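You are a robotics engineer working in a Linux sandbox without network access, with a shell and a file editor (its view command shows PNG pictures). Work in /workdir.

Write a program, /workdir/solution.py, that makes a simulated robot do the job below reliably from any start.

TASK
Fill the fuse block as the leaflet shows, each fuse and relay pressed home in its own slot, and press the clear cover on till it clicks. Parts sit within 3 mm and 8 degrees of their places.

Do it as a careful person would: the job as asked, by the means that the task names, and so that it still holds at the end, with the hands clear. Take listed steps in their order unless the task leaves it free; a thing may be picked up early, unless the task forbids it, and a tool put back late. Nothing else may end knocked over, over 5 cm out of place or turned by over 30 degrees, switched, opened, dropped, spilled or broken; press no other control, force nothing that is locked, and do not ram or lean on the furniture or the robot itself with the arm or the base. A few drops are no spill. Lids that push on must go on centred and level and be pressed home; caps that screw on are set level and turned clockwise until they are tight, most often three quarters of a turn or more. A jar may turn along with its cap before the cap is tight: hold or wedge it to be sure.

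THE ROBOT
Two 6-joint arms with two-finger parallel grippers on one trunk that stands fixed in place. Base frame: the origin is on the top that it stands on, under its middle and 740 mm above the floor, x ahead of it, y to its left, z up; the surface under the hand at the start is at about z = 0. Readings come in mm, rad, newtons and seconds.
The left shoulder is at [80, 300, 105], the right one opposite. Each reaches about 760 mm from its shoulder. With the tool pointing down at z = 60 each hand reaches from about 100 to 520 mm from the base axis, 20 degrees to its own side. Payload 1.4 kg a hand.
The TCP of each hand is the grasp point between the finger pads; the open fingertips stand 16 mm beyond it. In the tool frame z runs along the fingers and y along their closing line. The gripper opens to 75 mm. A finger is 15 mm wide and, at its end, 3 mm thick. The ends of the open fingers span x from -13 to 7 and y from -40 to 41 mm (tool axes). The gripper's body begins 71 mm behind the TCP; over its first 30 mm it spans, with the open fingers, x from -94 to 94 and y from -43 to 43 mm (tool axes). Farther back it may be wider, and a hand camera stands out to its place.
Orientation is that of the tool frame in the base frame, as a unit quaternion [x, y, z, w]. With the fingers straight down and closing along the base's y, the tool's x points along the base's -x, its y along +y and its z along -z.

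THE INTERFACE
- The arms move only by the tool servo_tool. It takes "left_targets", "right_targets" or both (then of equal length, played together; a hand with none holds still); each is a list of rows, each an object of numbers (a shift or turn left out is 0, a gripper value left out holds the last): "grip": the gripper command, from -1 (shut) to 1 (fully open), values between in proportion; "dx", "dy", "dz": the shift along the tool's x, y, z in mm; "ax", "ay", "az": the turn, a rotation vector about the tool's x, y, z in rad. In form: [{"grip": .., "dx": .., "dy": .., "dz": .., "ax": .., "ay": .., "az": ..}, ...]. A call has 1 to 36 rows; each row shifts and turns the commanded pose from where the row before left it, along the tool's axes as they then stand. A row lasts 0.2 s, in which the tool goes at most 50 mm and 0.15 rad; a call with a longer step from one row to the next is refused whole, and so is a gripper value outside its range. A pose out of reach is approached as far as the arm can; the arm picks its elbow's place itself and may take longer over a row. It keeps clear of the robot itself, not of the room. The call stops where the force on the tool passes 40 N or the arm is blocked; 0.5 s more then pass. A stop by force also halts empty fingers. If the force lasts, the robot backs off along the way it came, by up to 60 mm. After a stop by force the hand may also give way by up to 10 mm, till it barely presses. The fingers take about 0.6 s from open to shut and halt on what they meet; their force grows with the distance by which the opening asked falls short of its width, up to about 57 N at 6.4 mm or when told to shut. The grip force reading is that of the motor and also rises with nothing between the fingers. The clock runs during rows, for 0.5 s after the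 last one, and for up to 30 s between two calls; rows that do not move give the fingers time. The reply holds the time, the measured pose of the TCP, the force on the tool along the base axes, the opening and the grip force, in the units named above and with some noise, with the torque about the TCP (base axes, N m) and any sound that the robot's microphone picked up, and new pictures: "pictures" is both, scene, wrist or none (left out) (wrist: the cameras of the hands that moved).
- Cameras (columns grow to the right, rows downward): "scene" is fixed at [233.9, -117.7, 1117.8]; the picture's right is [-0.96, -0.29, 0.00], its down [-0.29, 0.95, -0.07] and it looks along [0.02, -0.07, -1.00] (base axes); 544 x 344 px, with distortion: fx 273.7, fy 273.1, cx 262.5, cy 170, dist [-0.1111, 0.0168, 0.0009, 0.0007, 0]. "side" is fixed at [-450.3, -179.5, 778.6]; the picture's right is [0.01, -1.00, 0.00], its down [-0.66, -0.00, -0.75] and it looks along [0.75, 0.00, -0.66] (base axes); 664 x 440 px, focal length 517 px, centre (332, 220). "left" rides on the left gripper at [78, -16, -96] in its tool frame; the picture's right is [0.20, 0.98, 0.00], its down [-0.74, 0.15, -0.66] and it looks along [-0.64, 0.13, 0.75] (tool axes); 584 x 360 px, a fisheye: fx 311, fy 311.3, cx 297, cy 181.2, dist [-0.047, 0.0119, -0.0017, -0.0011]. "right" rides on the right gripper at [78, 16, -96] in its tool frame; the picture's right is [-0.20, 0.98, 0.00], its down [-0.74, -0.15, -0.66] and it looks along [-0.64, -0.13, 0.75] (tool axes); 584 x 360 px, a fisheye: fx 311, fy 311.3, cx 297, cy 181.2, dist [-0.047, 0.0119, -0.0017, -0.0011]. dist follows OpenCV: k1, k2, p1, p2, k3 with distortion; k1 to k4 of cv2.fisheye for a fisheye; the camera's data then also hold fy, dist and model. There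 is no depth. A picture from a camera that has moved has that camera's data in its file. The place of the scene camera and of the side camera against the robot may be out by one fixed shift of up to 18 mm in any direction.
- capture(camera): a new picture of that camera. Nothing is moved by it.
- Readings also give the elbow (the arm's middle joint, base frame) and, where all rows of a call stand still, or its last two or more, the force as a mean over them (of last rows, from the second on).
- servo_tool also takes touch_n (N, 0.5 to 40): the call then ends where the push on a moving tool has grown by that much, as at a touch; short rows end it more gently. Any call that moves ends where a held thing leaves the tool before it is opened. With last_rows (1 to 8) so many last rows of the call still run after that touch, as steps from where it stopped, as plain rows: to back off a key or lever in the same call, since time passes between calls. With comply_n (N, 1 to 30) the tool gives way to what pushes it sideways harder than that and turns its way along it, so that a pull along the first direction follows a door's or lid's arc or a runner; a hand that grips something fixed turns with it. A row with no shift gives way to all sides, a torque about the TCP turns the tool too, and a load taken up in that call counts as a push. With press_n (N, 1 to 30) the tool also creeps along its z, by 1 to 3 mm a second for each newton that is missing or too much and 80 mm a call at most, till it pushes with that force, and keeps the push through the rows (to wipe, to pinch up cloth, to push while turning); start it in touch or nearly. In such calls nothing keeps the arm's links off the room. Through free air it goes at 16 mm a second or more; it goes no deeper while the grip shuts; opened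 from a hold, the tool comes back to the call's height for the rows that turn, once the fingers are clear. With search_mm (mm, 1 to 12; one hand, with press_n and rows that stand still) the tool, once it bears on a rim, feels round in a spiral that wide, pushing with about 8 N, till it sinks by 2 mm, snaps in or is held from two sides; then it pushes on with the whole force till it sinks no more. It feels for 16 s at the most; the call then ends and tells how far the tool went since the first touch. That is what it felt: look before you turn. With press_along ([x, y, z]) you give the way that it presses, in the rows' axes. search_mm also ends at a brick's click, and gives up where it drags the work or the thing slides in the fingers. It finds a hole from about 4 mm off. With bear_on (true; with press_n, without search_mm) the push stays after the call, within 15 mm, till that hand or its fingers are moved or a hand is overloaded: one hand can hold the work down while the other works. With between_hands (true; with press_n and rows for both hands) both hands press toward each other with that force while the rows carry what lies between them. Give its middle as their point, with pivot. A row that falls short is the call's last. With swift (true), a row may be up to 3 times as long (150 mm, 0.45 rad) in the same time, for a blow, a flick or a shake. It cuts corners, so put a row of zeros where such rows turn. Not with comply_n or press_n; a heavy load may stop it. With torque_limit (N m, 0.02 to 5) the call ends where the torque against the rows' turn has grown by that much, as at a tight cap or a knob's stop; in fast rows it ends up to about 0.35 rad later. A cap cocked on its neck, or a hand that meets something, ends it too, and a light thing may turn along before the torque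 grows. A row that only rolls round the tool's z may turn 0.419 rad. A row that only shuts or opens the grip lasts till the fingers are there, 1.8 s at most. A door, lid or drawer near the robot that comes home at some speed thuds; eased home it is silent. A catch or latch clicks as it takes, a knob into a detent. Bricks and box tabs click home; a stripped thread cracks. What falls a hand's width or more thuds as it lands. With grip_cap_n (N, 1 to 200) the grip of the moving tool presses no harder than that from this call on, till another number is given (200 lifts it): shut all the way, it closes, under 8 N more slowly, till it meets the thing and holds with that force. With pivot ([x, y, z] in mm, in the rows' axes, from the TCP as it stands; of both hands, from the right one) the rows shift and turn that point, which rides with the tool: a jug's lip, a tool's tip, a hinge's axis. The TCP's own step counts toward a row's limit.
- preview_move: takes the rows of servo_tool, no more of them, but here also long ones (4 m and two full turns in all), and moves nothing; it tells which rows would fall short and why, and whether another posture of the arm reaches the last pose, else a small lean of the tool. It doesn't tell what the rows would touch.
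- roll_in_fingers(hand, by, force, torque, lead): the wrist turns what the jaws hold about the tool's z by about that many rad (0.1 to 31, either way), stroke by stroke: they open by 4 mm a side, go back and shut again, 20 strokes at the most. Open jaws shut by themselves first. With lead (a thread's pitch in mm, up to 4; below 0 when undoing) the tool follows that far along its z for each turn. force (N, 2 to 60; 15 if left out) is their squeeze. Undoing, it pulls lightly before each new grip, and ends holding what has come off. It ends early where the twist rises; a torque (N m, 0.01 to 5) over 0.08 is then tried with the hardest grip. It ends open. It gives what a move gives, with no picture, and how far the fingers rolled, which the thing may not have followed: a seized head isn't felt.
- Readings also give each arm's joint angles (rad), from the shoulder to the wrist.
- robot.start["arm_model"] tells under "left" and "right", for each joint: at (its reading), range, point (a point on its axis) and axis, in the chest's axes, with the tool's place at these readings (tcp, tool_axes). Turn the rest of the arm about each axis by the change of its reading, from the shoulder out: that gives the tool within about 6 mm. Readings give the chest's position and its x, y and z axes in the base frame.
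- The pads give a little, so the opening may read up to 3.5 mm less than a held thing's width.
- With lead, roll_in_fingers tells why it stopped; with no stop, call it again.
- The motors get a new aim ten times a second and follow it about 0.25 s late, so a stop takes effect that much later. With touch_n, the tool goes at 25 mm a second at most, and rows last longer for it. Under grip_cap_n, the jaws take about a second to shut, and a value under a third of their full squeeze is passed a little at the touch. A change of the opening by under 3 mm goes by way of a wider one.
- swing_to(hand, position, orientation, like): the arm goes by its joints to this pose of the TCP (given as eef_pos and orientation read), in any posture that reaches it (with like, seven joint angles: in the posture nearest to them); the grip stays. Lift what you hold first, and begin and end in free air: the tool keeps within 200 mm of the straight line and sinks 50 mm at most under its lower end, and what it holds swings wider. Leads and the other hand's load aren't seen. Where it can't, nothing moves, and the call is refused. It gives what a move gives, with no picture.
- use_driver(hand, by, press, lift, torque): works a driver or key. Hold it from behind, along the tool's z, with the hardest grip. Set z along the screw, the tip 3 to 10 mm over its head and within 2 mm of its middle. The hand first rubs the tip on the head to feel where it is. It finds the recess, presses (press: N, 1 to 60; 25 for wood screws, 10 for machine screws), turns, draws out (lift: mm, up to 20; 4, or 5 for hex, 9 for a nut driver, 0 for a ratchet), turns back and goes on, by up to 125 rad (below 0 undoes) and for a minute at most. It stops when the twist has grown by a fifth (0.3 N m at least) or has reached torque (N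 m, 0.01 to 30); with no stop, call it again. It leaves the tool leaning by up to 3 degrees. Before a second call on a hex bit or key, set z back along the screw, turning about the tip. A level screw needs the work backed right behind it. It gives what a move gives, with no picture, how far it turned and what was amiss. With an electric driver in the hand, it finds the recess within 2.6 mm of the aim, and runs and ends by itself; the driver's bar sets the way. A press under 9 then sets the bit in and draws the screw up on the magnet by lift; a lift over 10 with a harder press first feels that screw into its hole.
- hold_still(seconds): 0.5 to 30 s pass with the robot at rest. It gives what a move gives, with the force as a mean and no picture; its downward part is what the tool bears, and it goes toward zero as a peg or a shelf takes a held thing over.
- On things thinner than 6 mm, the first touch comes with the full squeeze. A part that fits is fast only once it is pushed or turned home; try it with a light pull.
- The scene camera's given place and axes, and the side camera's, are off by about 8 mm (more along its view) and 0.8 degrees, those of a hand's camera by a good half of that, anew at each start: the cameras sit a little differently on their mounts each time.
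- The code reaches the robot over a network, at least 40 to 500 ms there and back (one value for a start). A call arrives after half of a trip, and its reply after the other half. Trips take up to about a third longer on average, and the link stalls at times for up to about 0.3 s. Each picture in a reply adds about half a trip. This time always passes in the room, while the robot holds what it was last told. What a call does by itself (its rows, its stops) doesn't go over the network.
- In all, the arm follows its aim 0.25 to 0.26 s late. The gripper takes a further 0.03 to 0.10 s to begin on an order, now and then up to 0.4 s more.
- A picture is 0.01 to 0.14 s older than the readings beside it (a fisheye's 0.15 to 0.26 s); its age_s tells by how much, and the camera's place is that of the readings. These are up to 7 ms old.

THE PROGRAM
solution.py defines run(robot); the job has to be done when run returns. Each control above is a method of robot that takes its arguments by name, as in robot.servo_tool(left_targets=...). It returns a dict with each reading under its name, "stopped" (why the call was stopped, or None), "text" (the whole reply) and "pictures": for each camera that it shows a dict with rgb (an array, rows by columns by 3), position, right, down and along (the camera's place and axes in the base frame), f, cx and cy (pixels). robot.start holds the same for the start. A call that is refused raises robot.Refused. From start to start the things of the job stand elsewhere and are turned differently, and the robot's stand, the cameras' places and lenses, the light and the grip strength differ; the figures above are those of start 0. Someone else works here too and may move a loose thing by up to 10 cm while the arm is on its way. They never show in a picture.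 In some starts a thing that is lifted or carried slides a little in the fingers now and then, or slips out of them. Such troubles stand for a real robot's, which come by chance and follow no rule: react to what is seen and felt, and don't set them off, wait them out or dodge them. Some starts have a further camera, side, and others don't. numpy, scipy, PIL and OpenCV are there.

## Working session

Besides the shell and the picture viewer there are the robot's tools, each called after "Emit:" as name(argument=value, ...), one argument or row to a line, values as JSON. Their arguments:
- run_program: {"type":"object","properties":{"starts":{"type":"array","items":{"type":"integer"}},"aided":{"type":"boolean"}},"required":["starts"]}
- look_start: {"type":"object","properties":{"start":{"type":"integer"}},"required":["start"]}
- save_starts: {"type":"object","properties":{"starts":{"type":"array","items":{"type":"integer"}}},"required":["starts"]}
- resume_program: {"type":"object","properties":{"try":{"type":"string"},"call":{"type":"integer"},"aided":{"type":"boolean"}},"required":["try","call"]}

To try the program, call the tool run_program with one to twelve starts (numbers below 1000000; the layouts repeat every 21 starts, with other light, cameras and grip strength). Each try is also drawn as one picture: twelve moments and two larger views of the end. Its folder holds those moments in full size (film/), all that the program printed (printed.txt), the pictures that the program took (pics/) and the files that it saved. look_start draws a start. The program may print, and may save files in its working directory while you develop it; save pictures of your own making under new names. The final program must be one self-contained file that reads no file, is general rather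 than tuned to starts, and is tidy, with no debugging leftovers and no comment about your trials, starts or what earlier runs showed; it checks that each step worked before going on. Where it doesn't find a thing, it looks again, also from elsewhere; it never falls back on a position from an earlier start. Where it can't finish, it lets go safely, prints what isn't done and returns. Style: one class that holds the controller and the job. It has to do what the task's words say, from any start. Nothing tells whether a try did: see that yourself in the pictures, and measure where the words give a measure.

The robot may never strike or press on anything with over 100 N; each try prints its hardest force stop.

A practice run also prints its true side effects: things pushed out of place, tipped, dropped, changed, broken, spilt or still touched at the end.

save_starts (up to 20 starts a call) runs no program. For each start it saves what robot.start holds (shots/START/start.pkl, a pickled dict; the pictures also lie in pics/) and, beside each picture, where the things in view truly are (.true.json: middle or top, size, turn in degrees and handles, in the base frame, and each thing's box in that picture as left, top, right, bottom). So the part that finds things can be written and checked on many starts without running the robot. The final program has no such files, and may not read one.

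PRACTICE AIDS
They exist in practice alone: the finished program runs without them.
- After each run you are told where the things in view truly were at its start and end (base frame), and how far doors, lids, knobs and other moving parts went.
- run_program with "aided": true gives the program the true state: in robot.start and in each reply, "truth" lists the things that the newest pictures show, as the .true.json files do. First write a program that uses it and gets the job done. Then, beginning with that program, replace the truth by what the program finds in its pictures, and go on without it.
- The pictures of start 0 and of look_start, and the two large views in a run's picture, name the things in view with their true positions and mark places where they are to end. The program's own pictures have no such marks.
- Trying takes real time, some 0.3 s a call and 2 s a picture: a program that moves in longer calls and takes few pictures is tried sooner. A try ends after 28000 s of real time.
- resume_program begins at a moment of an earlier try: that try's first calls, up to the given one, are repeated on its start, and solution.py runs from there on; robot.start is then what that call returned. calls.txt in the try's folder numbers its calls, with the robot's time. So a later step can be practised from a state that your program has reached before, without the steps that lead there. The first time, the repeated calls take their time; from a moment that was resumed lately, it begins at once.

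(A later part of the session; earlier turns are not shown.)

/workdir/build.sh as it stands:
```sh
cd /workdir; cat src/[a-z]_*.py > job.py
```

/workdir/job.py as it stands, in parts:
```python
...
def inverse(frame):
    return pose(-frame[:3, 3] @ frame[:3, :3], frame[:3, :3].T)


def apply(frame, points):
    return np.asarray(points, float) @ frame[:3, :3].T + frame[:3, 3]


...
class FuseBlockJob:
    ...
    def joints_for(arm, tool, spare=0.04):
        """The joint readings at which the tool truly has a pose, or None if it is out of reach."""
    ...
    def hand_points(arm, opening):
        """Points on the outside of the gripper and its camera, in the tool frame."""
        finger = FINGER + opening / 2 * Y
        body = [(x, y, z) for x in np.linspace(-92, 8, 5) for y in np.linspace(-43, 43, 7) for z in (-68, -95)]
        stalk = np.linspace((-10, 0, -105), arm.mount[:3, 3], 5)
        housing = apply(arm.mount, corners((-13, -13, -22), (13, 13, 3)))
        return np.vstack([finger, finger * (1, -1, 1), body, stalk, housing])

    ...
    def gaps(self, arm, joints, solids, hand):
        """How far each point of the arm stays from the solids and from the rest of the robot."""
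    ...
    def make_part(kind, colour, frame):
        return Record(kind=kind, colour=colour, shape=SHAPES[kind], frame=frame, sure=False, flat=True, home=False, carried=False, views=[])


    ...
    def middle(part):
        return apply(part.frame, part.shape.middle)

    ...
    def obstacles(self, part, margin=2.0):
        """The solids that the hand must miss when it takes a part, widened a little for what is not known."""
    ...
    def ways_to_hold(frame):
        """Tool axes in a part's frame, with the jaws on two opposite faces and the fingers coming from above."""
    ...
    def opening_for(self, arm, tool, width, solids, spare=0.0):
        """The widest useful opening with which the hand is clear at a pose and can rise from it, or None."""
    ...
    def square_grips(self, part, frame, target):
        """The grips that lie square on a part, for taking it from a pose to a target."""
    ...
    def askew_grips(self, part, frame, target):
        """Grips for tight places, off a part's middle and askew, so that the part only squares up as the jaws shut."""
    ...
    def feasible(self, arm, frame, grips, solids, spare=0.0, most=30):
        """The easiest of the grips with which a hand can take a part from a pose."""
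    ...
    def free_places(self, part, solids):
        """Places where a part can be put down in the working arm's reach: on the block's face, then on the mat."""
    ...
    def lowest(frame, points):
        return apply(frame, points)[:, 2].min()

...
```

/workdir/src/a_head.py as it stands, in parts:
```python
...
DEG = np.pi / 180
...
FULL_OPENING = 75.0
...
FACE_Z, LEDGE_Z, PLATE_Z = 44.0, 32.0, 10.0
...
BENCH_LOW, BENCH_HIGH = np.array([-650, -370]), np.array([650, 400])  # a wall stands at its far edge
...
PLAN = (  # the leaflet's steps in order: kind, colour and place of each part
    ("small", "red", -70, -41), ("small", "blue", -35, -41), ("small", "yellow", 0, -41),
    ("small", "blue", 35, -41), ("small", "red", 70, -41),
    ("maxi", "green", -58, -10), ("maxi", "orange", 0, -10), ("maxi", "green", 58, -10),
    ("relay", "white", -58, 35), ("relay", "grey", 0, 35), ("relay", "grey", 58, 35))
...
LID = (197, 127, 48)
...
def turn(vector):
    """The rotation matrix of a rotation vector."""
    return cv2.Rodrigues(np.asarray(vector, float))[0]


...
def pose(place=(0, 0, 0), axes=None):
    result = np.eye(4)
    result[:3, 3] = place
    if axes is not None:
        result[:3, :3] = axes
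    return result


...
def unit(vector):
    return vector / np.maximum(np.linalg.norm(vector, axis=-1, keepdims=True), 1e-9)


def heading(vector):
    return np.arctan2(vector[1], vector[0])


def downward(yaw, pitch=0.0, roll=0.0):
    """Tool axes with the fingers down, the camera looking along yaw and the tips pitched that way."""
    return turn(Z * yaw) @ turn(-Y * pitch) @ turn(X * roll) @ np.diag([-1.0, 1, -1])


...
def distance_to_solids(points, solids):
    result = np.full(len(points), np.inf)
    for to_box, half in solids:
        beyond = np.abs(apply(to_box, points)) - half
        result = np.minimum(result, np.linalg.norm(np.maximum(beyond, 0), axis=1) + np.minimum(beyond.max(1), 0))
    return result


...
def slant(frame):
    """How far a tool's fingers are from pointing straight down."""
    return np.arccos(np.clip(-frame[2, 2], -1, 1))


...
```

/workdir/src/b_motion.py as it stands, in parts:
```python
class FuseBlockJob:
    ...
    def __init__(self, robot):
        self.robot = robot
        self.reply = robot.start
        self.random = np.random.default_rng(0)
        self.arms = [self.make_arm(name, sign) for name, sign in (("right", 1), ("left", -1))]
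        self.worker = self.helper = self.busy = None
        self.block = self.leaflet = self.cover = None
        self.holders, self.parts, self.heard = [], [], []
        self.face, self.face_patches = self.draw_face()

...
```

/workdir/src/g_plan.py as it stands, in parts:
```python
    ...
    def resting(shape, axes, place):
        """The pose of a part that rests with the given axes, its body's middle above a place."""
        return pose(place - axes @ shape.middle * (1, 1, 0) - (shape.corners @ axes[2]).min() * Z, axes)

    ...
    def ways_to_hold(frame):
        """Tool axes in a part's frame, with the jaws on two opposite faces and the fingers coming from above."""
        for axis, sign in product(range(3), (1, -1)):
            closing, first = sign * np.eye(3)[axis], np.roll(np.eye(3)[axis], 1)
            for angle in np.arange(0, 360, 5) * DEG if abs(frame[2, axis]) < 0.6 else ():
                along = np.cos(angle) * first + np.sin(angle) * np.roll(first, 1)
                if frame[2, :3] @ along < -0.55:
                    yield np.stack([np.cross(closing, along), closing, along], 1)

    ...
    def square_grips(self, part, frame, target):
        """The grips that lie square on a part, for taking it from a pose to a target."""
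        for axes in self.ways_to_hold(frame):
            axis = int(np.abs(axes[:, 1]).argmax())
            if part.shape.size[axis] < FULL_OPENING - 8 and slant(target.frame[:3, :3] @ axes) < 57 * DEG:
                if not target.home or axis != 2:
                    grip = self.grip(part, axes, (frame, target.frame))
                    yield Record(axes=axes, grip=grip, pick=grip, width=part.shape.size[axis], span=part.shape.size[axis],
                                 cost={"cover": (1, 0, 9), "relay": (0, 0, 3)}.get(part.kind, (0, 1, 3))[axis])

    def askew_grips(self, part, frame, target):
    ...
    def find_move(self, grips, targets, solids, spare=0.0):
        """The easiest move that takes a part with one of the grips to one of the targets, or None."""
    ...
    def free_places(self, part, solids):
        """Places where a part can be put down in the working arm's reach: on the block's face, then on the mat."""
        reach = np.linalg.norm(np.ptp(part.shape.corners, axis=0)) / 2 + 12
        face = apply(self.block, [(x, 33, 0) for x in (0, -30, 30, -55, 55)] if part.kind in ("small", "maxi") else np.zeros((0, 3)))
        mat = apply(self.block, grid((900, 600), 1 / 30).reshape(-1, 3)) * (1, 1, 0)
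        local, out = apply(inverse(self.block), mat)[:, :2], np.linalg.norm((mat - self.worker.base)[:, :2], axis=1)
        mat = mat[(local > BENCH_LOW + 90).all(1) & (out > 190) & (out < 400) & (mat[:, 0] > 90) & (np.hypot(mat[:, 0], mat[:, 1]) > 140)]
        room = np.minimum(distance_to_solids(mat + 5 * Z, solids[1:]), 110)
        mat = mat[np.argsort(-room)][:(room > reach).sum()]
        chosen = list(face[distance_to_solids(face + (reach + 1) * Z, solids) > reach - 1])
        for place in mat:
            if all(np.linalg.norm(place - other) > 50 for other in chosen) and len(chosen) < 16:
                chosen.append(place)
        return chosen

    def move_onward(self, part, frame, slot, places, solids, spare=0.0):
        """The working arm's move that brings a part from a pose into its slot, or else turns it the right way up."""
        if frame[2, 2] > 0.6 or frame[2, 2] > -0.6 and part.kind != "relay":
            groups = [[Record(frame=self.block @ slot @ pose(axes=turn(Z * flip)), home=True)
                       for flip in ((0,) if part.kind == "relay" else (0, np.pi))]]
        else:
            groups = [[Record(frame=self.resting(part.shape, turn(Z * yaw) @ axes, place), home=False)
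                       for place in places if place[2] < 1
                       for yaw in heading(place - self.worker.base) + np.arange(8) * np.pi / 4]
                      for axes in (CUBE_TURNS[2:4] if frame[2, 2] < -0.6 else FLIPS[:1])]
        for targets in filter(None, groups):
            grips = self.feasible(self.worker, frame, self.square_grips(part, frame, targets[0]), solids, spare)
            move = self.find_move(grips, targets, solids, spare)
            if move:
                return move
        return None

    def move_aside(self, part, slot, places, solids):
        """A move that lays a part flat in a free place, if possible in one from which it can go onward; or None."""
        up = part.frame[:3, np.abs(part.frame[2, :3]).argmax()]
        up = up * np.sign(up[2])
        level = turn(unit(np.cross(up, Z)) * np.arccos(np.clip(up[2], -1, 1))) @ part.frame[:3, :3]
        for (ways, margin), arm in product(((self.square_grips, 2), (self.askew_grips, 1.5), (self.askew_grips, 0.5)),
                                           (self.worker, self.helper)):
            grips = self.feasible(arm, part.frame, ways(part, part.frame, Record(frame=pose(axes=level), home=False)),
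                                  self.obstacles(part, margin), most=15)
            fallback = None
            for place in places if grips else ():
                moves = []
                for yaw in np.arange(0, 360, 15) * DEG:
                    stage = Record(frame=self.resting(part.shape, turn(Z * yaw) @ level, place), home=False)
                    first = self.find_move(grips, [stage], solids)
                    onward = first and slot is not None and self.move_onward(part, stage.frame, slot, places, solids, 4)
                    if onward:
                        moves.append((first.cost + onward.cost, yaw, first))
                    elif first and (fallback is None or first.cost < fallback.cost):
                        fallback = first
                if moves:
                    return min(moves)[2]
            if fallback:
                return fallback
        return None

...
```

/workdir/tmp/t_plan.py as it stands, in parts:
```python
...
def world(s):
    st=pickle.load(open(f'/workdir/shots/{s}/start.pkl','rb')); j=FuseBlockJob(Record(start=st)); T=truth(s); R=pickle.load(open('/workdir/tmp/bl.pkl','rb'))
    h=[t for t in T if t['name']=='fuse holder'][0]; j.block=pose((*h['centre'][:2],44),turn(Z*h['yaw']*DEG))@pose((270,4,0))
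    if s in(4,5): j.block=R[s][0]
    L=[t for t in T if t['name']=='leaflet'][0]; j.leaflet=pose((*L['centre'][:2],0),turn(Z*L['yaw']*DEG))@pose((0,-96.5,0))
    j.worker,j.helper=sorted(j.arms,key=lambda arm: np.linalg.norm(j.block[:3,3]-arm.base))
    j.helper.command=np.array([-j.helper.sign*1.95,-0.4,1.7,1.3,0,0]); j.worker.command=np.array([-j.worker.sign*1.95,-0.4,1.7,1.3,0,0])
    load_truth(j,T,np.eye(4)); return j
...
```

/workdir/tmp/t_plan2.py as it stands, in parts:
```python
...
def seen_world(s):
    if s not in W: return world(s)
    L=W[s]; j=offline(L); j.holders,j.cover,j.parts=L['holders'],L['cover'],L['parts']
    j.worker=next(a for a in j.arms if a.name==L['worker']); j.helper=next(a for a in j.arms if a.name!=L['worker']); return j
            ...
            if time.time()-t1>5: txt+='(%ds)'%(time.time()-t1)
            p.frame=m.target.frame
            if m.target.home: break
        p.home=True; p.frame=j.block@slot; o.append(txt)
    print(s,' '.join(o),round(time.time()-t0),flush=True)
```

```bash
cd /workdir; python3 - <<'E'
import re
p='src/g_plan.py'; s=open(p).read()
s=s.replace("if frame[2, :3] @ along < -0.55:","if frame[2, :3] @ along < -0.3:")
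s=s.replace("""            if part.shape.size[axis] < FULL_OPENING - 8 and slant(target.frame[:3, :3] @ axes) < 57 * DEG:
                if not target.home or axis != 2:
                    grip = self.grip(part, axes, (frame, target.frame))
                    yield Record(axes=axes, grip=grip, pick=grip, width=part.shape.size[axis], span=part.shape.size[axis],
                                 cost={"cover": (1, 0, 9), "relay": (0, 0, 3)}.get(part.kind, (0, 1, 3))[axis])
""","""            if slant(target.frame[:3, :3] @ axes) < (57 if target.home else 72) * DEG and not (target.home and axis == 2):
                grip = self.grip(part, axes, (frame, target.frame))
                yield Record(axes=axes, grip=grip, pick=grip, width=part.shape.size[axis], span=part.shape.size[axis],
                             cost={"cover": (1, 0, 9), "relay": (0, 0, 3)}.get(part.kind, (0, 1, 3))[axis])
""")
s=s.replace("""        mat = mat[(local > BENCH_LOW + 90).all(1) & (out > 190) & (out < 400) & (mat[:, 0] > 90) & (np.hypot(mat[:, 0], mat[:, 1]) > 140)]
        room = np.minimum(distance_to_solids(mat + 5 * Z, solids[1:]), 110)
""","""        inside = (local > BENCH_LOW + 60 + reach).all(1) & (local < BENCH_HIGH - 60 - reach).all(1)
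        mat = mat[inside & (out > 165 + reach) & (out < 375 + reach) & (mat[:, 0] > 65 + reach) & (np.hypot(*mat.T[:2]) > 115 + reach)]
        room = np.minimum(distance_to_solids(mat + 5 * Z, solids[1:]), 85 + reach)
""")
old=s[s.index("        if frame[2, 2] > 0.6 or frame"):s.index("        for targets in filter(None, groups):")]
new='''        if frame[2, 2] > 0.6 or frame[2, 2] > -0.6 and part.kind != "relay":
            groups = [[Record(frame=self.block @ slot @ pose(axes=turn(Z * flip)), home=True)
                       for flip in ((0,) if part.kind == "relay" else (0, np.pi))]]
        else:
            # It is let go short of a quarter turn, and tips the rest of the way by itself.
            ups = [Y - 0.4 * Z, -Y - 0.4 * Z] if frame[2, 2] < -0.6 else [Z + 0.17 * frame[2, :3]]
            groups = [[Record(frame=self.resting(part.shape, turn(Z * yaw) @ raising(up), place), home=False)
                       for place in places if place[2] < 1
                       for yaw in heading(place - self.worker.base) + np.arange(8) * np.pi / 4] for up in ups]
'''
s=s.replace(old,new)
old=s[s.index("        up = part.frame[:3, np.abs"):s.index("        for (ways, margin), arm in")]
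s=s.replace(old,"        level = levelled(part.frame[:3, :3])\n")
open(p,'w').write(s)
p='src/a_head.py'; s=open(p).read()
s=s.replace('''def downward(yaw''','''def raising(up):
    """The least rotation that makes a direction point up."""
    return turn(unit(np.cross(up, Z)) * np.arccos(np.clip(unit(up)[2], -1, 1)))


def levelled(axes):
    """The nearest axes with which a box lies flat on a face."""
    up = axes[:, np.abs(axes[2]).argmax()]
    return raising(up * np.sign(up[2])) @ axes


def downward(yaw''')
open(p,'w').write(s)
p='tmp/t_plan2.py'; s=open(p).read()
s=s.replace("            p.frame=m.target.frame\n","            p.frame=m.target.frame\n            if not m.target.home: p.frame=j.resting(p.shape,levelled(p.frame[:3,:3]),j.middle(p)*(1,1,0)+j.lowest(p.frame,p.shape.corners)*Z)\n")
open(p,'w').write(s)
E
sh build.sh; cd tmp; (timeout 500 python3 t_plan2.py 4 5 9 > p1.txt 2>&1 &) ; timeout 500 python3 t_plan2.py 13 15 2 19 12 16 > p2.txt 2>&1; sleep 5; cat p1.txt p2.txt
```

```text
4 sr:x0/0 sb:x0/0F,x40/50 sy:x0/0 sb:x0/0 sr:z0/0F,x40/50 mg:x0/0F,x40/50 mo:x0/0F,x40/50 mg:x0/0F,x40/50 rw:~y46/45T,[c8.2 o14]y35/45T,y0/0 rg:y5/5 rg:y0/0T,y35/45T,y0/0 cb:y35/35 9
5 sr:x30/30 sb:x5/5 sy:x0/0 sb:Hx5/5T,x0/0F,x40/50 sr:z20/20T,x0/0F,(7s)x0/0F,(7s)x0/0F,(7s)x0/0F,(7s) mg:z35/35F,x35/55 mo:x17/5F,x40/50 mg:x0/0F,x40/50 rw:y0/0 rg:y0/0 rg:x5/5 cb:y10/10 38
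9 sr:x0/0 sb:x0/0 sy:x0/0 sb:x0/0 sr:x0/0 mg:x0/0F,x40/50 mo:z16/5F,x0/0F,x40/50 mg:x0/0F,x40/50 rw:x0/0 rg:y10/10 rg:x5/5 cb:y45/45 7
13 sr:x5/5 sb:x15/15 sy:x0/0 sb:x0/0 sr:x0/0 mg:x35/55 mo:x10/10F,x45/45 mg:x15/15F,x45/45 rw:x20/20 rg:x0/0 rg:x0/0 cb:FAIL 5
15 sr:x0/0 sb:x0/0 -- sb:x0/0 sr:x20/20F,x40/50 mg:x10/10F,x40/50 mo:x12/10F,x40/50 mg:x35/55 rw:x0/0 rg:y35/35 rg:y5/5T,x0/0 cb:FAIL 5
2 sr:z17/15F,x40/50 sb:x0/0 sy:x30/38T,x0/0F,x40/50 sb:x0/0 sr:x0/0 mg:x10/10F,x40/50 mo:x35/35F,x45/45 mg:x5/5F,x40/50 -- rg:y0/0 rg:x0/0 cb:y10/10 5
19 sr:x15/15 sb:x0/0 sy:x0/0 sb:x15/15 sr:x5/5 mg:~x5/5F,[c1.3 o14]x40/50 mo:x0/0F,x40/50 mg:x0/0F,x40/50 rw:y0/0 rg:x0/0 rg:x25/55T,y0/0 cb:y0/0 5
12 sr:x0/0 sb:x0/0 sy:z10/10F,x40/50 sb:x0/0 sr:~x35/35T,[c9.8 o14](13s)x0/0T,(6s)x0/0T,(7s)x0/0T,(7s)x0/0T,(7s) mg:z25/25F,x35/55 mo:x0/0F,x40/50 mg:x0/0F,x40/50 rw:y0/0 rg:x0/0 rg:y0/0T,y35/45T,x5/5 cb:y25/25 47
16 sr:x15/15 sb:x25/25 sy:x0/0 sb:x0/0 sr:y0/0 mg:x40/40F,x45/45 mo:z40/40F,x40/50 mg:Hz30/25F,x40/50 rw:y0/0 rg:y0/0 rg:x0/0 cb:y20/20 3
```

```bash
cd /workdir/tmp; cat > t_slots.py <<'E'
from t_plan2 import *
seen=set()
for s in range(21):
    j=world(s); key=tuple((j.block[:2,3]/12).round())+(round(heading(j.block[:,0]),1),)
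    if key in seen: continue
    seen.add(key); a=j.worker; j.parts=[]; o=[]
    for kind,colour,x,y in PLAN:
        p=j.make_part(kind,colour,j.block@pose((x,y,0))); solids=j.obstacles(p)
        best={}
        for axes in j.ways_to_hold(p.frame):
            ax=np.abs(axes[:,1]).argmax()
            if ax==0 and j.opening_for(a,p.frame@j.grip(p,axes,[p.frame]),p.shape.size[0],solids):
                k='u' if axes[2,0]>0 else 'd'; best[k]=max(best.get(k,0),round(slant(axes)/DEG))
        o.append('%s%d:d%d/u%d'%(kind[0],x,best.get('d',-1),best.get('u',-1))); j.parts.append(p); p.sure=True
    print(s,j.block[:2,3].round(),round(heading(j.block[:,0])/DEG),' '.join(o[:8]))
E
python3 t_slots.py
```

```text
0 [ 304. -149.] -45 s-70:d65/u15 s-35:d65/u15 s0:d65/u15 s35:d65/u15 s70:d65/u10 m-58:d65/u10 m0:d65/u10 m58:d65/u10
1 [ 259. -170.] -90 s-70:d65/u45 s-35:d65/u60 s0:d65/u60 s35:d65/u50 s70:d60/u20 m-58:d65/u30 m0:d65/u15 m58:d65/u15
2 [ 309. -220.] -90 s-70:d65/u60 s-35:d65/u15 s0:d65/u15 s35:d65/u15 s70:d65/u15 m-58:d65/u10 m0:d65/u15 m58:d65/u15
3 [ 374. -220.] -45 s-70:d65/u15 s-35:d65/u10 s0:d65/u10 s35:d65/u10 s70:d65/u10 m-58:d65/u10 m0:d65/u10 m58:d65/u5
4 [ 366. -221.] -45 s-70:d65/u15 s-35:d65/u15 s0:d65/u10 s35:d65/u10 s70:d65/u55 m-58:d65/u10 m0:d65/u10 m58:d65/u5
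5 [ 313. -210.] -90 s-70:d65/u60 s-35:d65/u15 s0:d65/u15 s35:d65/u15 s70:d65/u15 m-58:d65/u10 m0:d65/u10 m58:d65/u15
7 [ 339. -184.] -45 s-70:d65/u15 s-35:d65/u15 s0:d65/u15 s35:d65/u10 s70:d65/u10 m-58:d65/u10 m0:d65/u10 m58:d65/u10
14 [309. 280.] -90 s-70:d65/u15 s-35:d65/u15 s0:d65/u15 s35:d65/u15 s70:d65/u15 m-58:d65/u15 m0:d65/u15 m58:d65/u15
16 [ 309. -120.] -90 s-70:d65/u60 s-35:d65/u60 s0:d65/u60 s35:d65/u60 s70:d65/u15 m-58:d65/u10 m0:d65/u10 m58:d65/u10
```

```bash
cd /workdir/tmp; sed -i 's/p.home=True; p.frame=j.block@slot/p.home=p.sure=True; p.frame=j.block@slot/; s/            p.frame=m.target.frame$/            p.frame=m.target.frame; p.sure=True/' t_plan2.py; cat > t_cov2.py <<'E'
from t_plan2 import *
for s in (13,15):
    j=seen_world(s); p=j.cover; j.parts=[]; a=j.worker
    solids=j.obstacles(p); T=Record(frame=j.block@pose((0,0,36)),home=False)
    G=list(j.square_grips(p,p.frame,T))
    print(s,len(G),p.frame[:3,3],'places',[(int(np.linalg.norm((q-a.base)[:2])),apply(inverse(j.block),q)[:2].round()) for q in j.free_places(p,solids)])
    for g in G:
        q=j.joints_for(a,p.frame@g.pick,0.0)
        if q is not None:
            t=[j.joints_for(a,T.frame@pose(axes=turn(Z*f))@g.grip,0.0) for f in (0,np.pi)]
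            print('  ','xyz'[np.abs(g.axes[:,1]).argmax()],round(slant(p.frame@g.pick)/DEG),(q/DEG).round(),j.opening_for(a,p.frame@g.pick,g.span,solids),[None if x is None else ((x/DEG).round(),j.opening_for(a,T.frame@pose(axes=turn(Z*f))@g.grip,g.width,solids)) for x,f in zip(t,(0,np.pi))])
    print(len(j.feasible(a,p.frame,j.askew_grips(p,p.frame,T),solids)))
E
python3 t_cov2.py; python3 t_plan2.py 5 12
```

```text
13 116 [ 709. -348.   48.] places []
   x 65 [ 6. 64. 37. 29. 51. 34.] None [(array([ -5., -21., 148.,  -2., -44., -27.]), np.float64(74.0)), None]
   x 70 [ 7. 60. 49. 14. 54. 30.] None [(array([ -7., -21., 153., -12., -48., -24.]), np.float64(74.0)), None]
   y 60 [-13.  62.  38.  31. -43. -32.] None [None, (array([ 38.,   1., 120.,  45.,  59.,  75.]), np.float64(28.0))]
   y 65 [-14.  58.  50.  17. -46. -28.] 28.0 [None, (array([ 40.,   2., 122.,  44.,  65.,  78.]), np.float64(28.0))]
   y 70 [-15.  56.  59.   5. -49. -24.] None [None, (array([ 42.,   3., 124.,  43.,  70.,  80.]), np.float64(28.0))]
25
15 116 [ 743.11 -359.1    47.19] places []
   y 70 [ -7.  52.  70. -11.  -7.   0.] None [(array([ 41.,   4., 124.,  42.,  70.,  81.]), np.float64(28.0)), None]
   y 65 [-7. 54. 62. -0. -6. -0.] 28.0 [(array([ 39.,   3., 122.,  43.,  65.,  79.]), np.float64(28.0)), None]
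   y 60 [-6. 58. 52. 12. -6. -1.] 28.0 [(array([ 37.,   2., 120.,  45.,  59.,  77.]), np.float64(28.0)), None]
   y 55 [-6. 64. 36. 27. -5. -1.] None [(array([ 34.,   2., 118.,  47.,  54.,  75.]), np.float64(28.0)), None]
30
5 sr:x30/30 sb:x5/5 sy:x0/0 sb:Hx5/5T,x0/0F,x40/50 sr:z20/20T,x0/0F,(7s)x0/0F,(7s)x0/0F,(7s)x0/0F,(7s) mg:z35/35F,x35/55 mo:x17/5F,x40/50 mg:x0/0F,x40/50 rw:y0/0 rg:y0/0 rg:x5/5 cb:y10/10 38
12 sr:x0/0 sb:x0/0 sy:z10/10F,x40/50 sb:x0/0 sr:~x35/35T,[c9.8 o14](12s)x0/0T,(6s)x0/0T,(6s)x0/0T,(6s)x0/0T,(6s) mg:z25/25F,x35/55 mo:x0/0F,x40/50 mg:x0/0F,x40/50 rw:y0/0 rg:x0/0 rg:y0/0T,y35/45T,x5/5 cb:y25/25 44
```

```bash
cd /workdir/tmp; cat > t_dbg.py <<'E'
from t_plan2 import *
j=seen_world(5); a=j.worker
for kind,colour,x,y in PLAN[:4]:
    p=[p for p in j.parts if p.kind==kind and p.colour==colour and not p.home][0]; p.home=p.sure=True; p.frame=j.block@pose((x,y,0))
p=[p for p in j.parts if p.kind=='small' and not p.home][0]
solids=j.obstacles(p); f=j.block@pose((70,-41,0))
src=j.resting(p.shape,turn(X*np.pi/2),np.zeros(3))
for axes in j.ways_to_hold(f):
    if np.abs(axes[:,1]).argmax()==0:
        g=j.grip(p,axes,[f,src]); q=j.joints_for(a,f@g)
        if q is None: continue
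        hand=j.hand_points(a,19+5); gaps=j.gaps(a,q,solids,hand); k=gaps.argmin()
        print('u' if axes[2,0]>0 else 'd',round(slant(axes)/DEG),(q/DEG).round(),[j.opening_for(a,f@g,19.1,solids,sp) for sp in (0,2,4)],round(gaps[k],1),hand[k] if k<len(hand) else k-len(hand))
E
python3 t_dbg.py
```

```text
u 30 [  1.  25. 100.  83.  -2.   2.] [None, None, None] 2.5 [-7.5 15.  16. ]
u 25 [  1.  21. 103.  79.  -2.   2.] [None, None, None] 2.5 [-7.5 15.  16. ]
u 20 [  1.  16. 107.  75.  -1.   3.] [33.1, 33.1, 33.1] 2.5 [-7.5 15.  16. ]
u 15 [  1.  11. 111.  71.  -1.   3.] [33.1, 33.1, 33.1] 2.5 [-7.5 15.  16. ]
u 10 [  2.   6. 114.  67.  -1.   3.] [33.1, 33.1, 33.1] 2.5 [-7.5 15.  16. ]
u 5 [  2.   1. 118.  63.  -1.   3.] [33.1, 33.1, 33.1] 2.5 [-7.5 15.  16. ]
u 0 [  2.  -4. 122.  59.  -1.   3.] [33.1, 33.1, 29.1] 2.5 [-7.5 15.  16. ]
d 5 [  2.  -9. 126.  55.  -1.   3.] [33.1, 33.1, 29.1] 2.5 [ 6.5 15.  16. ]
d 10 [  2. -14. 129.  52.  -0.   3.] [33.1, 33.1, 29.1] 2.5 [ 6.5 15.  16. ]
d 15 [  2. -19. 133.  48.  -0.   4.] [33.1, 33.1, 29.1] 2.5 [ 6.5 15.  16. ]
d 20 [  2. -24. 137.  45.   0.   4.] [33.1, 33.1, 29.1] 2.5 [ 6.5 15.  16. ]
d 25 [  3. -30. 141.  41.   0.   4.] [33.1, 33.1, None] 2.5 [ 6.5 15.  16. ]
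d 30 [  3. -35. 145.  38.   1.   4.] [None, None, None] 1.9 [ 104.67    8.58 -104.54]
d 35 [  3. -41. 148.  35.   1.   4.] [None, None, None] 0.5 [ 104.67    8.58 -104.54]
d 40 [  4. -47. 152.  32.   2.   4.] [None, None, None] -1.6 [  85.48    4.59 -121.62]
d 45 [  4. -53. 156.  30.   2.   4.] [None, None, None] -2.6 [  85.48    4.59 -121.62]
d 50 [  5. -60. 160.  27.   3.   5.] [None, None, None] 2.4 [  85.48    4.59 -121.62]
d 55 [  6. -67. 164.  26.   4.   5.] [None, None, None] 1.2 [  85.48    4.59 -121.62]
d 60 [  7. -76. 168.  25.   5.   5.] [None, None, None] 1.2 [  85.48    4.59 -121.62]
d 65 [  8. -85. 171.  26.   7.   5.] [None, None, None] 2.2 [  85.48    4.59 -121.62]
```

```bash
cd /workdir; python3 - <<'E'
def sub(p,old,new,count=1):
    s=open(p).read(); assert old in s,(p,old); open(p,'w').write(s.replace(old,new)) 
# planner
sub('src/g_plan.py','''            if slant(target.frame[:3, :3] @ axes) < (57 if target.home else 72) * DEG and not (target.home and axis == 2):''',
'''            most = 57 if target.home and part is not self.cover else 72
            if slant(target.frame[:3, :3] @ axes) < most * DEG and not (target.home and axis == 2):''')
sub('src/g_plan.py','''        reach = np.linalg.norm(np.ptp(part.shape.corners, axis=0)) / 2 + 12
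''','''        reach = min(np.linalg.norm(np.ptp(part.shape.corners, axis=0)), LID[1]) / 2 + 12
''')
sub('src/g_plan.py','''                    first = self.find_move(grips, [stage], solids)
''','''                    clear = place[2] > 1 or distance_to_solids(apply(stage.frame, part.shape.points), solids[1:]).min() > 8
                    first = clear and self.find_move(grips, [stage], solids)
''')
sub('src/g_plan.py','for x in (0, -30, 30, -55, 55)]','for x in (0, -35, 35, -70, 70)]')
# head
sub('src/a_head.py','''        self.holders, self.parts, self.heard = [], [], []
''','''        self.holders, self.parts, self.latched = [], [], False
        self.slots = [Record(kind=kind, colour=colour, place=pose((x, y, 0)), part=None, tries=0) for kind, colour, x, y in PLAN]
        self.slots.append(Record(kind="cover", colour="black", place=pose((0, 0, LEDGE_Z + LID[2] - FACE_Z)), part=None, tries=0))
''') if False else None
sub('src/b_motion.py','''        self.heard += re.findall(r"\\w+", " ".join(re.findall(r"heard:(.*)", reply["text"])))
''','''        for sound in re.findall(r"\\w+", " ".join(re.findall(r"heard:(.*)", reply["text"]))):
            self.latched = LATCH_SOUNDS.get(sound, self.latched)
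''') if False else None
E
grep -n "heard\|class FuseBlockJob\|def __init__" src/*.py; grep -rh "heard" runs/*/calls.txt runs/*/out.txt runs/*/printed.txt 2>/dev/null | sed 's/.*\(heard[^]]*\).*/\1/' | sort | uniq -c | sort -rn | head -20; tail -5 runs/028*/calls.txt
```

```text
src/b_motion.py:1:class FuseBlockJob:
src/b_motion.py:4:    def __init__(self, robot):
src/b_motion.py:11:        self.holders, self.parts, self.heard = [], [], []
src/b_motion.py:38:        self.heard += re.findall(r"\w+", " ".join(re.findall(r"heard:(.*)", reply["text"])))
src/h_hand.py:94:        """Presses down harder and harder until a catch is heard, and eases off again."""
src/h_hand.py:95:        self.heard.clear()
src/h_hand.py:97:            if CATCHES & set(self.heard) or not self.push(arm, start, point, [-force * Z]):
src/h_hand.py:99:            self.trace('press', force, self.heard, self.reply['stopped'], np.array(self.reply[arm.name + '_ft_force']))
src/h_hand.py:101:        return bool(CATCHES & set(self.heard))
      7 heard: snap'
      6 heard: pop'
      1 heard,j.reply['stopped'
207 423.5 s servo_tool
208 424.7 s servo_tool
209 426.4 s servo_tool
210 427.3 s servo_tool
211 428.2 s servo_tool
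```

```bash
cd /workdir; cat runs/028*/out.txt | cut -c1-220 | head -90; grep -n "0,0,36\|0, 0, 36" *.py tmp/*.py | head
```

```text
maxi t 183 axis 0 slant 0 0 43.2 43.2 False [ 42.26  36.83  80.88  64.99   0.95 -80.3 ] [ 24.27  22.96  92.18  67.72   1.1  -83.29]
  seen [ 1.46 -0.13  0.14  0.44  0.34 -0.16]
      miss [-0.2  -1.45  2.04]
      miss [0.47 0.71 1.27]
  taken 28.0 [ 0.53  0.   11.5 ]
maxi t 210 axis 0 slant 35 55 43.2 43.2 True [ 37.8   35.59  85.95  75.85  33.35 -65.63] [  9.5  -24.69 153.29   4.85 -27.3  -23.75]
  seen [ 1.54 -0.03  0.46  0.05 -0.03 -0.03]
      miss [0.77 0.09 1.87]
   held True 12 moved [0.04 0.22 0.1 ] [ 0.02 -0.22  0.05] [0.78 0.94] w 27.8
  taken 27.8 [-1.81  0.22 14.62]
   held False 22 moved [-0.2  -0.32  0.42] [-0.07 -0.79  0.04] [0.87 0.81] w 27.8
      miss [-0.29 -1.34  0.06]
      miss [0.12 0.16 0.74]
   note 236 [ 0.    0.    0.69  1.07 -2.31 19.  ] F [-0.82 -0.66  2.05] z 10.7 [] None [([-57.8, -9.4, 15.0], 135.0, 1)]
      press 12 [] None [6.2 2.6 6.4]
   note 244 [-0.07  0.88 -6.4  16.  ] F [-1.6   1.35  0.48] z 6.2 [] None [([-57.8, -9.4, 11.0], 135.0, 1)]
      miss [ 1.29  0.75 -0.48]
      miss [ 1.8  -0.36  0.46]
      press 12 [] None [ 1.3  0.  12.4]
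      press 20 ['snap'] None [ 0.1 -0.2 18.3]
  HOME True 264
MARK s5.pkl 126
relay t 266 axis 1 slant 0 0 42.0 42.0 True [ -7.74   1.35 125.54  56.17   1.42  52.7 ] [  33.29   14.84  101.87   66.18    1.02 -103.26]
  seen [-1.48  1.59 -0.62  0.01  0.42 -0.19]
      miss [ 1.35 -2.24  0.66]
      miss [-0.21  1.01  0.06]
  taken 27.0 [-0.45  0.    7.56]
   held False 10 moved [-0.85 -0.12 -0.55] [-0.59 -0.23  0.04] [0.92 0.25] w 27.0
      miss [-2.34  1.84 -1.1 ]
      miss [ 0.09 -1.26  0.54]
   held True 8 moved [ 1.24  0.49 -2.39] [ 0.57 -0.71  0.25] [0.64 0.45] w 27.0
   note 299 [ 0.    0.    2.56 -0.58 -0.09  8.  ] F [0.71 1.03 2.06] z 10.6 ['snap'] None [([-54.9, 34.4, 19.0], -45.0, 0)]
      miss [-0.48 -0.57 -0.05]
   held True 7 moved [ 1.02  0.51 -1.94] [ 0.46 -0.66  0.3 ] [0.5  0.53] w 27.0
   note 305 [ 0.    0.   -0.02 -0.41 -0.06  7.  ] F [0.62 0.29 1.85] z 10.7 ['snap'] None [([-58.5, 35.1, 17.0], -45.0, 1)]
      press 12 [] None [-0.5 -0.3 11.4]
   note 312 [ 0.03 -0.43 -3.81  7.  ] F [-0.22 -0.15  2.24] z 6.7 [] None [([-58.5, 35.1, 13.0], -45.0, 1)]
      press 20 [] None [ 0.9  0.7 18.4]
      press 28 ['snap'] None [-0.8 -0.7 21.4]
  HOME True 321
MARK s8.pkl 155
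relay t 323 axis 0 slant 30 30 42.0 42.0 True [13.42 50.17 55.27 56.46 23.62 43.79] [ 13.54   7.06 113.29  36.15 -14.02 -29.43]
  seen [ 0.31  0.35 -0.89 -0.26 -0.13  0.12]
      miss [ 1.4  -0.59  2.65]
      miss [-1.09 -0.29 -4.75]
      miss [-0.54 -0.41 -0.78]
  taken 26.9 [1.43 0.   8.72]
   held False 5 moved [-1.25 -0.05 -0.58] [-0.12  1.77  0.2 ] [0.84 0.81] w 26.9
      miss [-2.01 -1.36 -1.34]
      miss [-0.5  -1.1   0.35]
   note 356 [ 0.    0.    0.01  0.75 -1.67 11.  ] F [ 0.59 -0.06  1.38] z 8.7 ['snap'] None [([0.2, 34.4, 18.0], -45.0, 3)]
      press 12 [] None [ 0.8  0.1 10.3]
   note 364 [ 0.01  0.78 -5.54 12.  ] F [-1.56 -0.43  0.41] z 4.6 [] None [([0.2, 34.4, 14.0], -45.0, 3)]
      press 20 [] None [ 2.5  1.  16.8]
      miss [0.26 0.67 1.58]
      press 12 [] None [-2.1 -0.7 11.8]
      press 20 [] None [ 1.6  1.  20.7]
      press 28 ['snap'] None [-0.6  0.6 23.5]
  HOME True 387
MARK s9.pkl 189
cover t 388 axis 1 slant 50 50 26.0 26.0 True [ 0.63 52.91 50.62 41.08 37.14 35.51] [ 32.36   3.35 114.26  50.58  49.62  69.28]
  seen [-0.31 -0.21  0.2  -0.32 -0.29  0.45]
      miss [ 0.54  1.72 -2.6 ]
      miss [ 0.12 -0.19 -0.45]
  taken 13.4 [ 5.38  0.   11.71]
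   held False 10 moved [1.26 0.08 0.6 ] [-0.6  -0.34  0.04] [0.79 0.2 ] w 13.4
      miss [-2.55  1.53 -0.72]
      miss [-1.59  0.38 -1.15]
   note 417 [ 0.    0.   -0.6   1.09 -3.15 13.  ] F [0.56 1.18 0.34] z 44.8 ['snap'] None [([0.2, 0.5, 30.0], 135.0, 1)]
      press 12 ['snap'] None [1.9 1.8 8.6]
  HOME True 426
MARK s11.pkl 210
tmp/t_cov2.py:4:    solids=j.obstacles(p); T=Record(frame=j.block@pose((0,0,36)),home=False)
```

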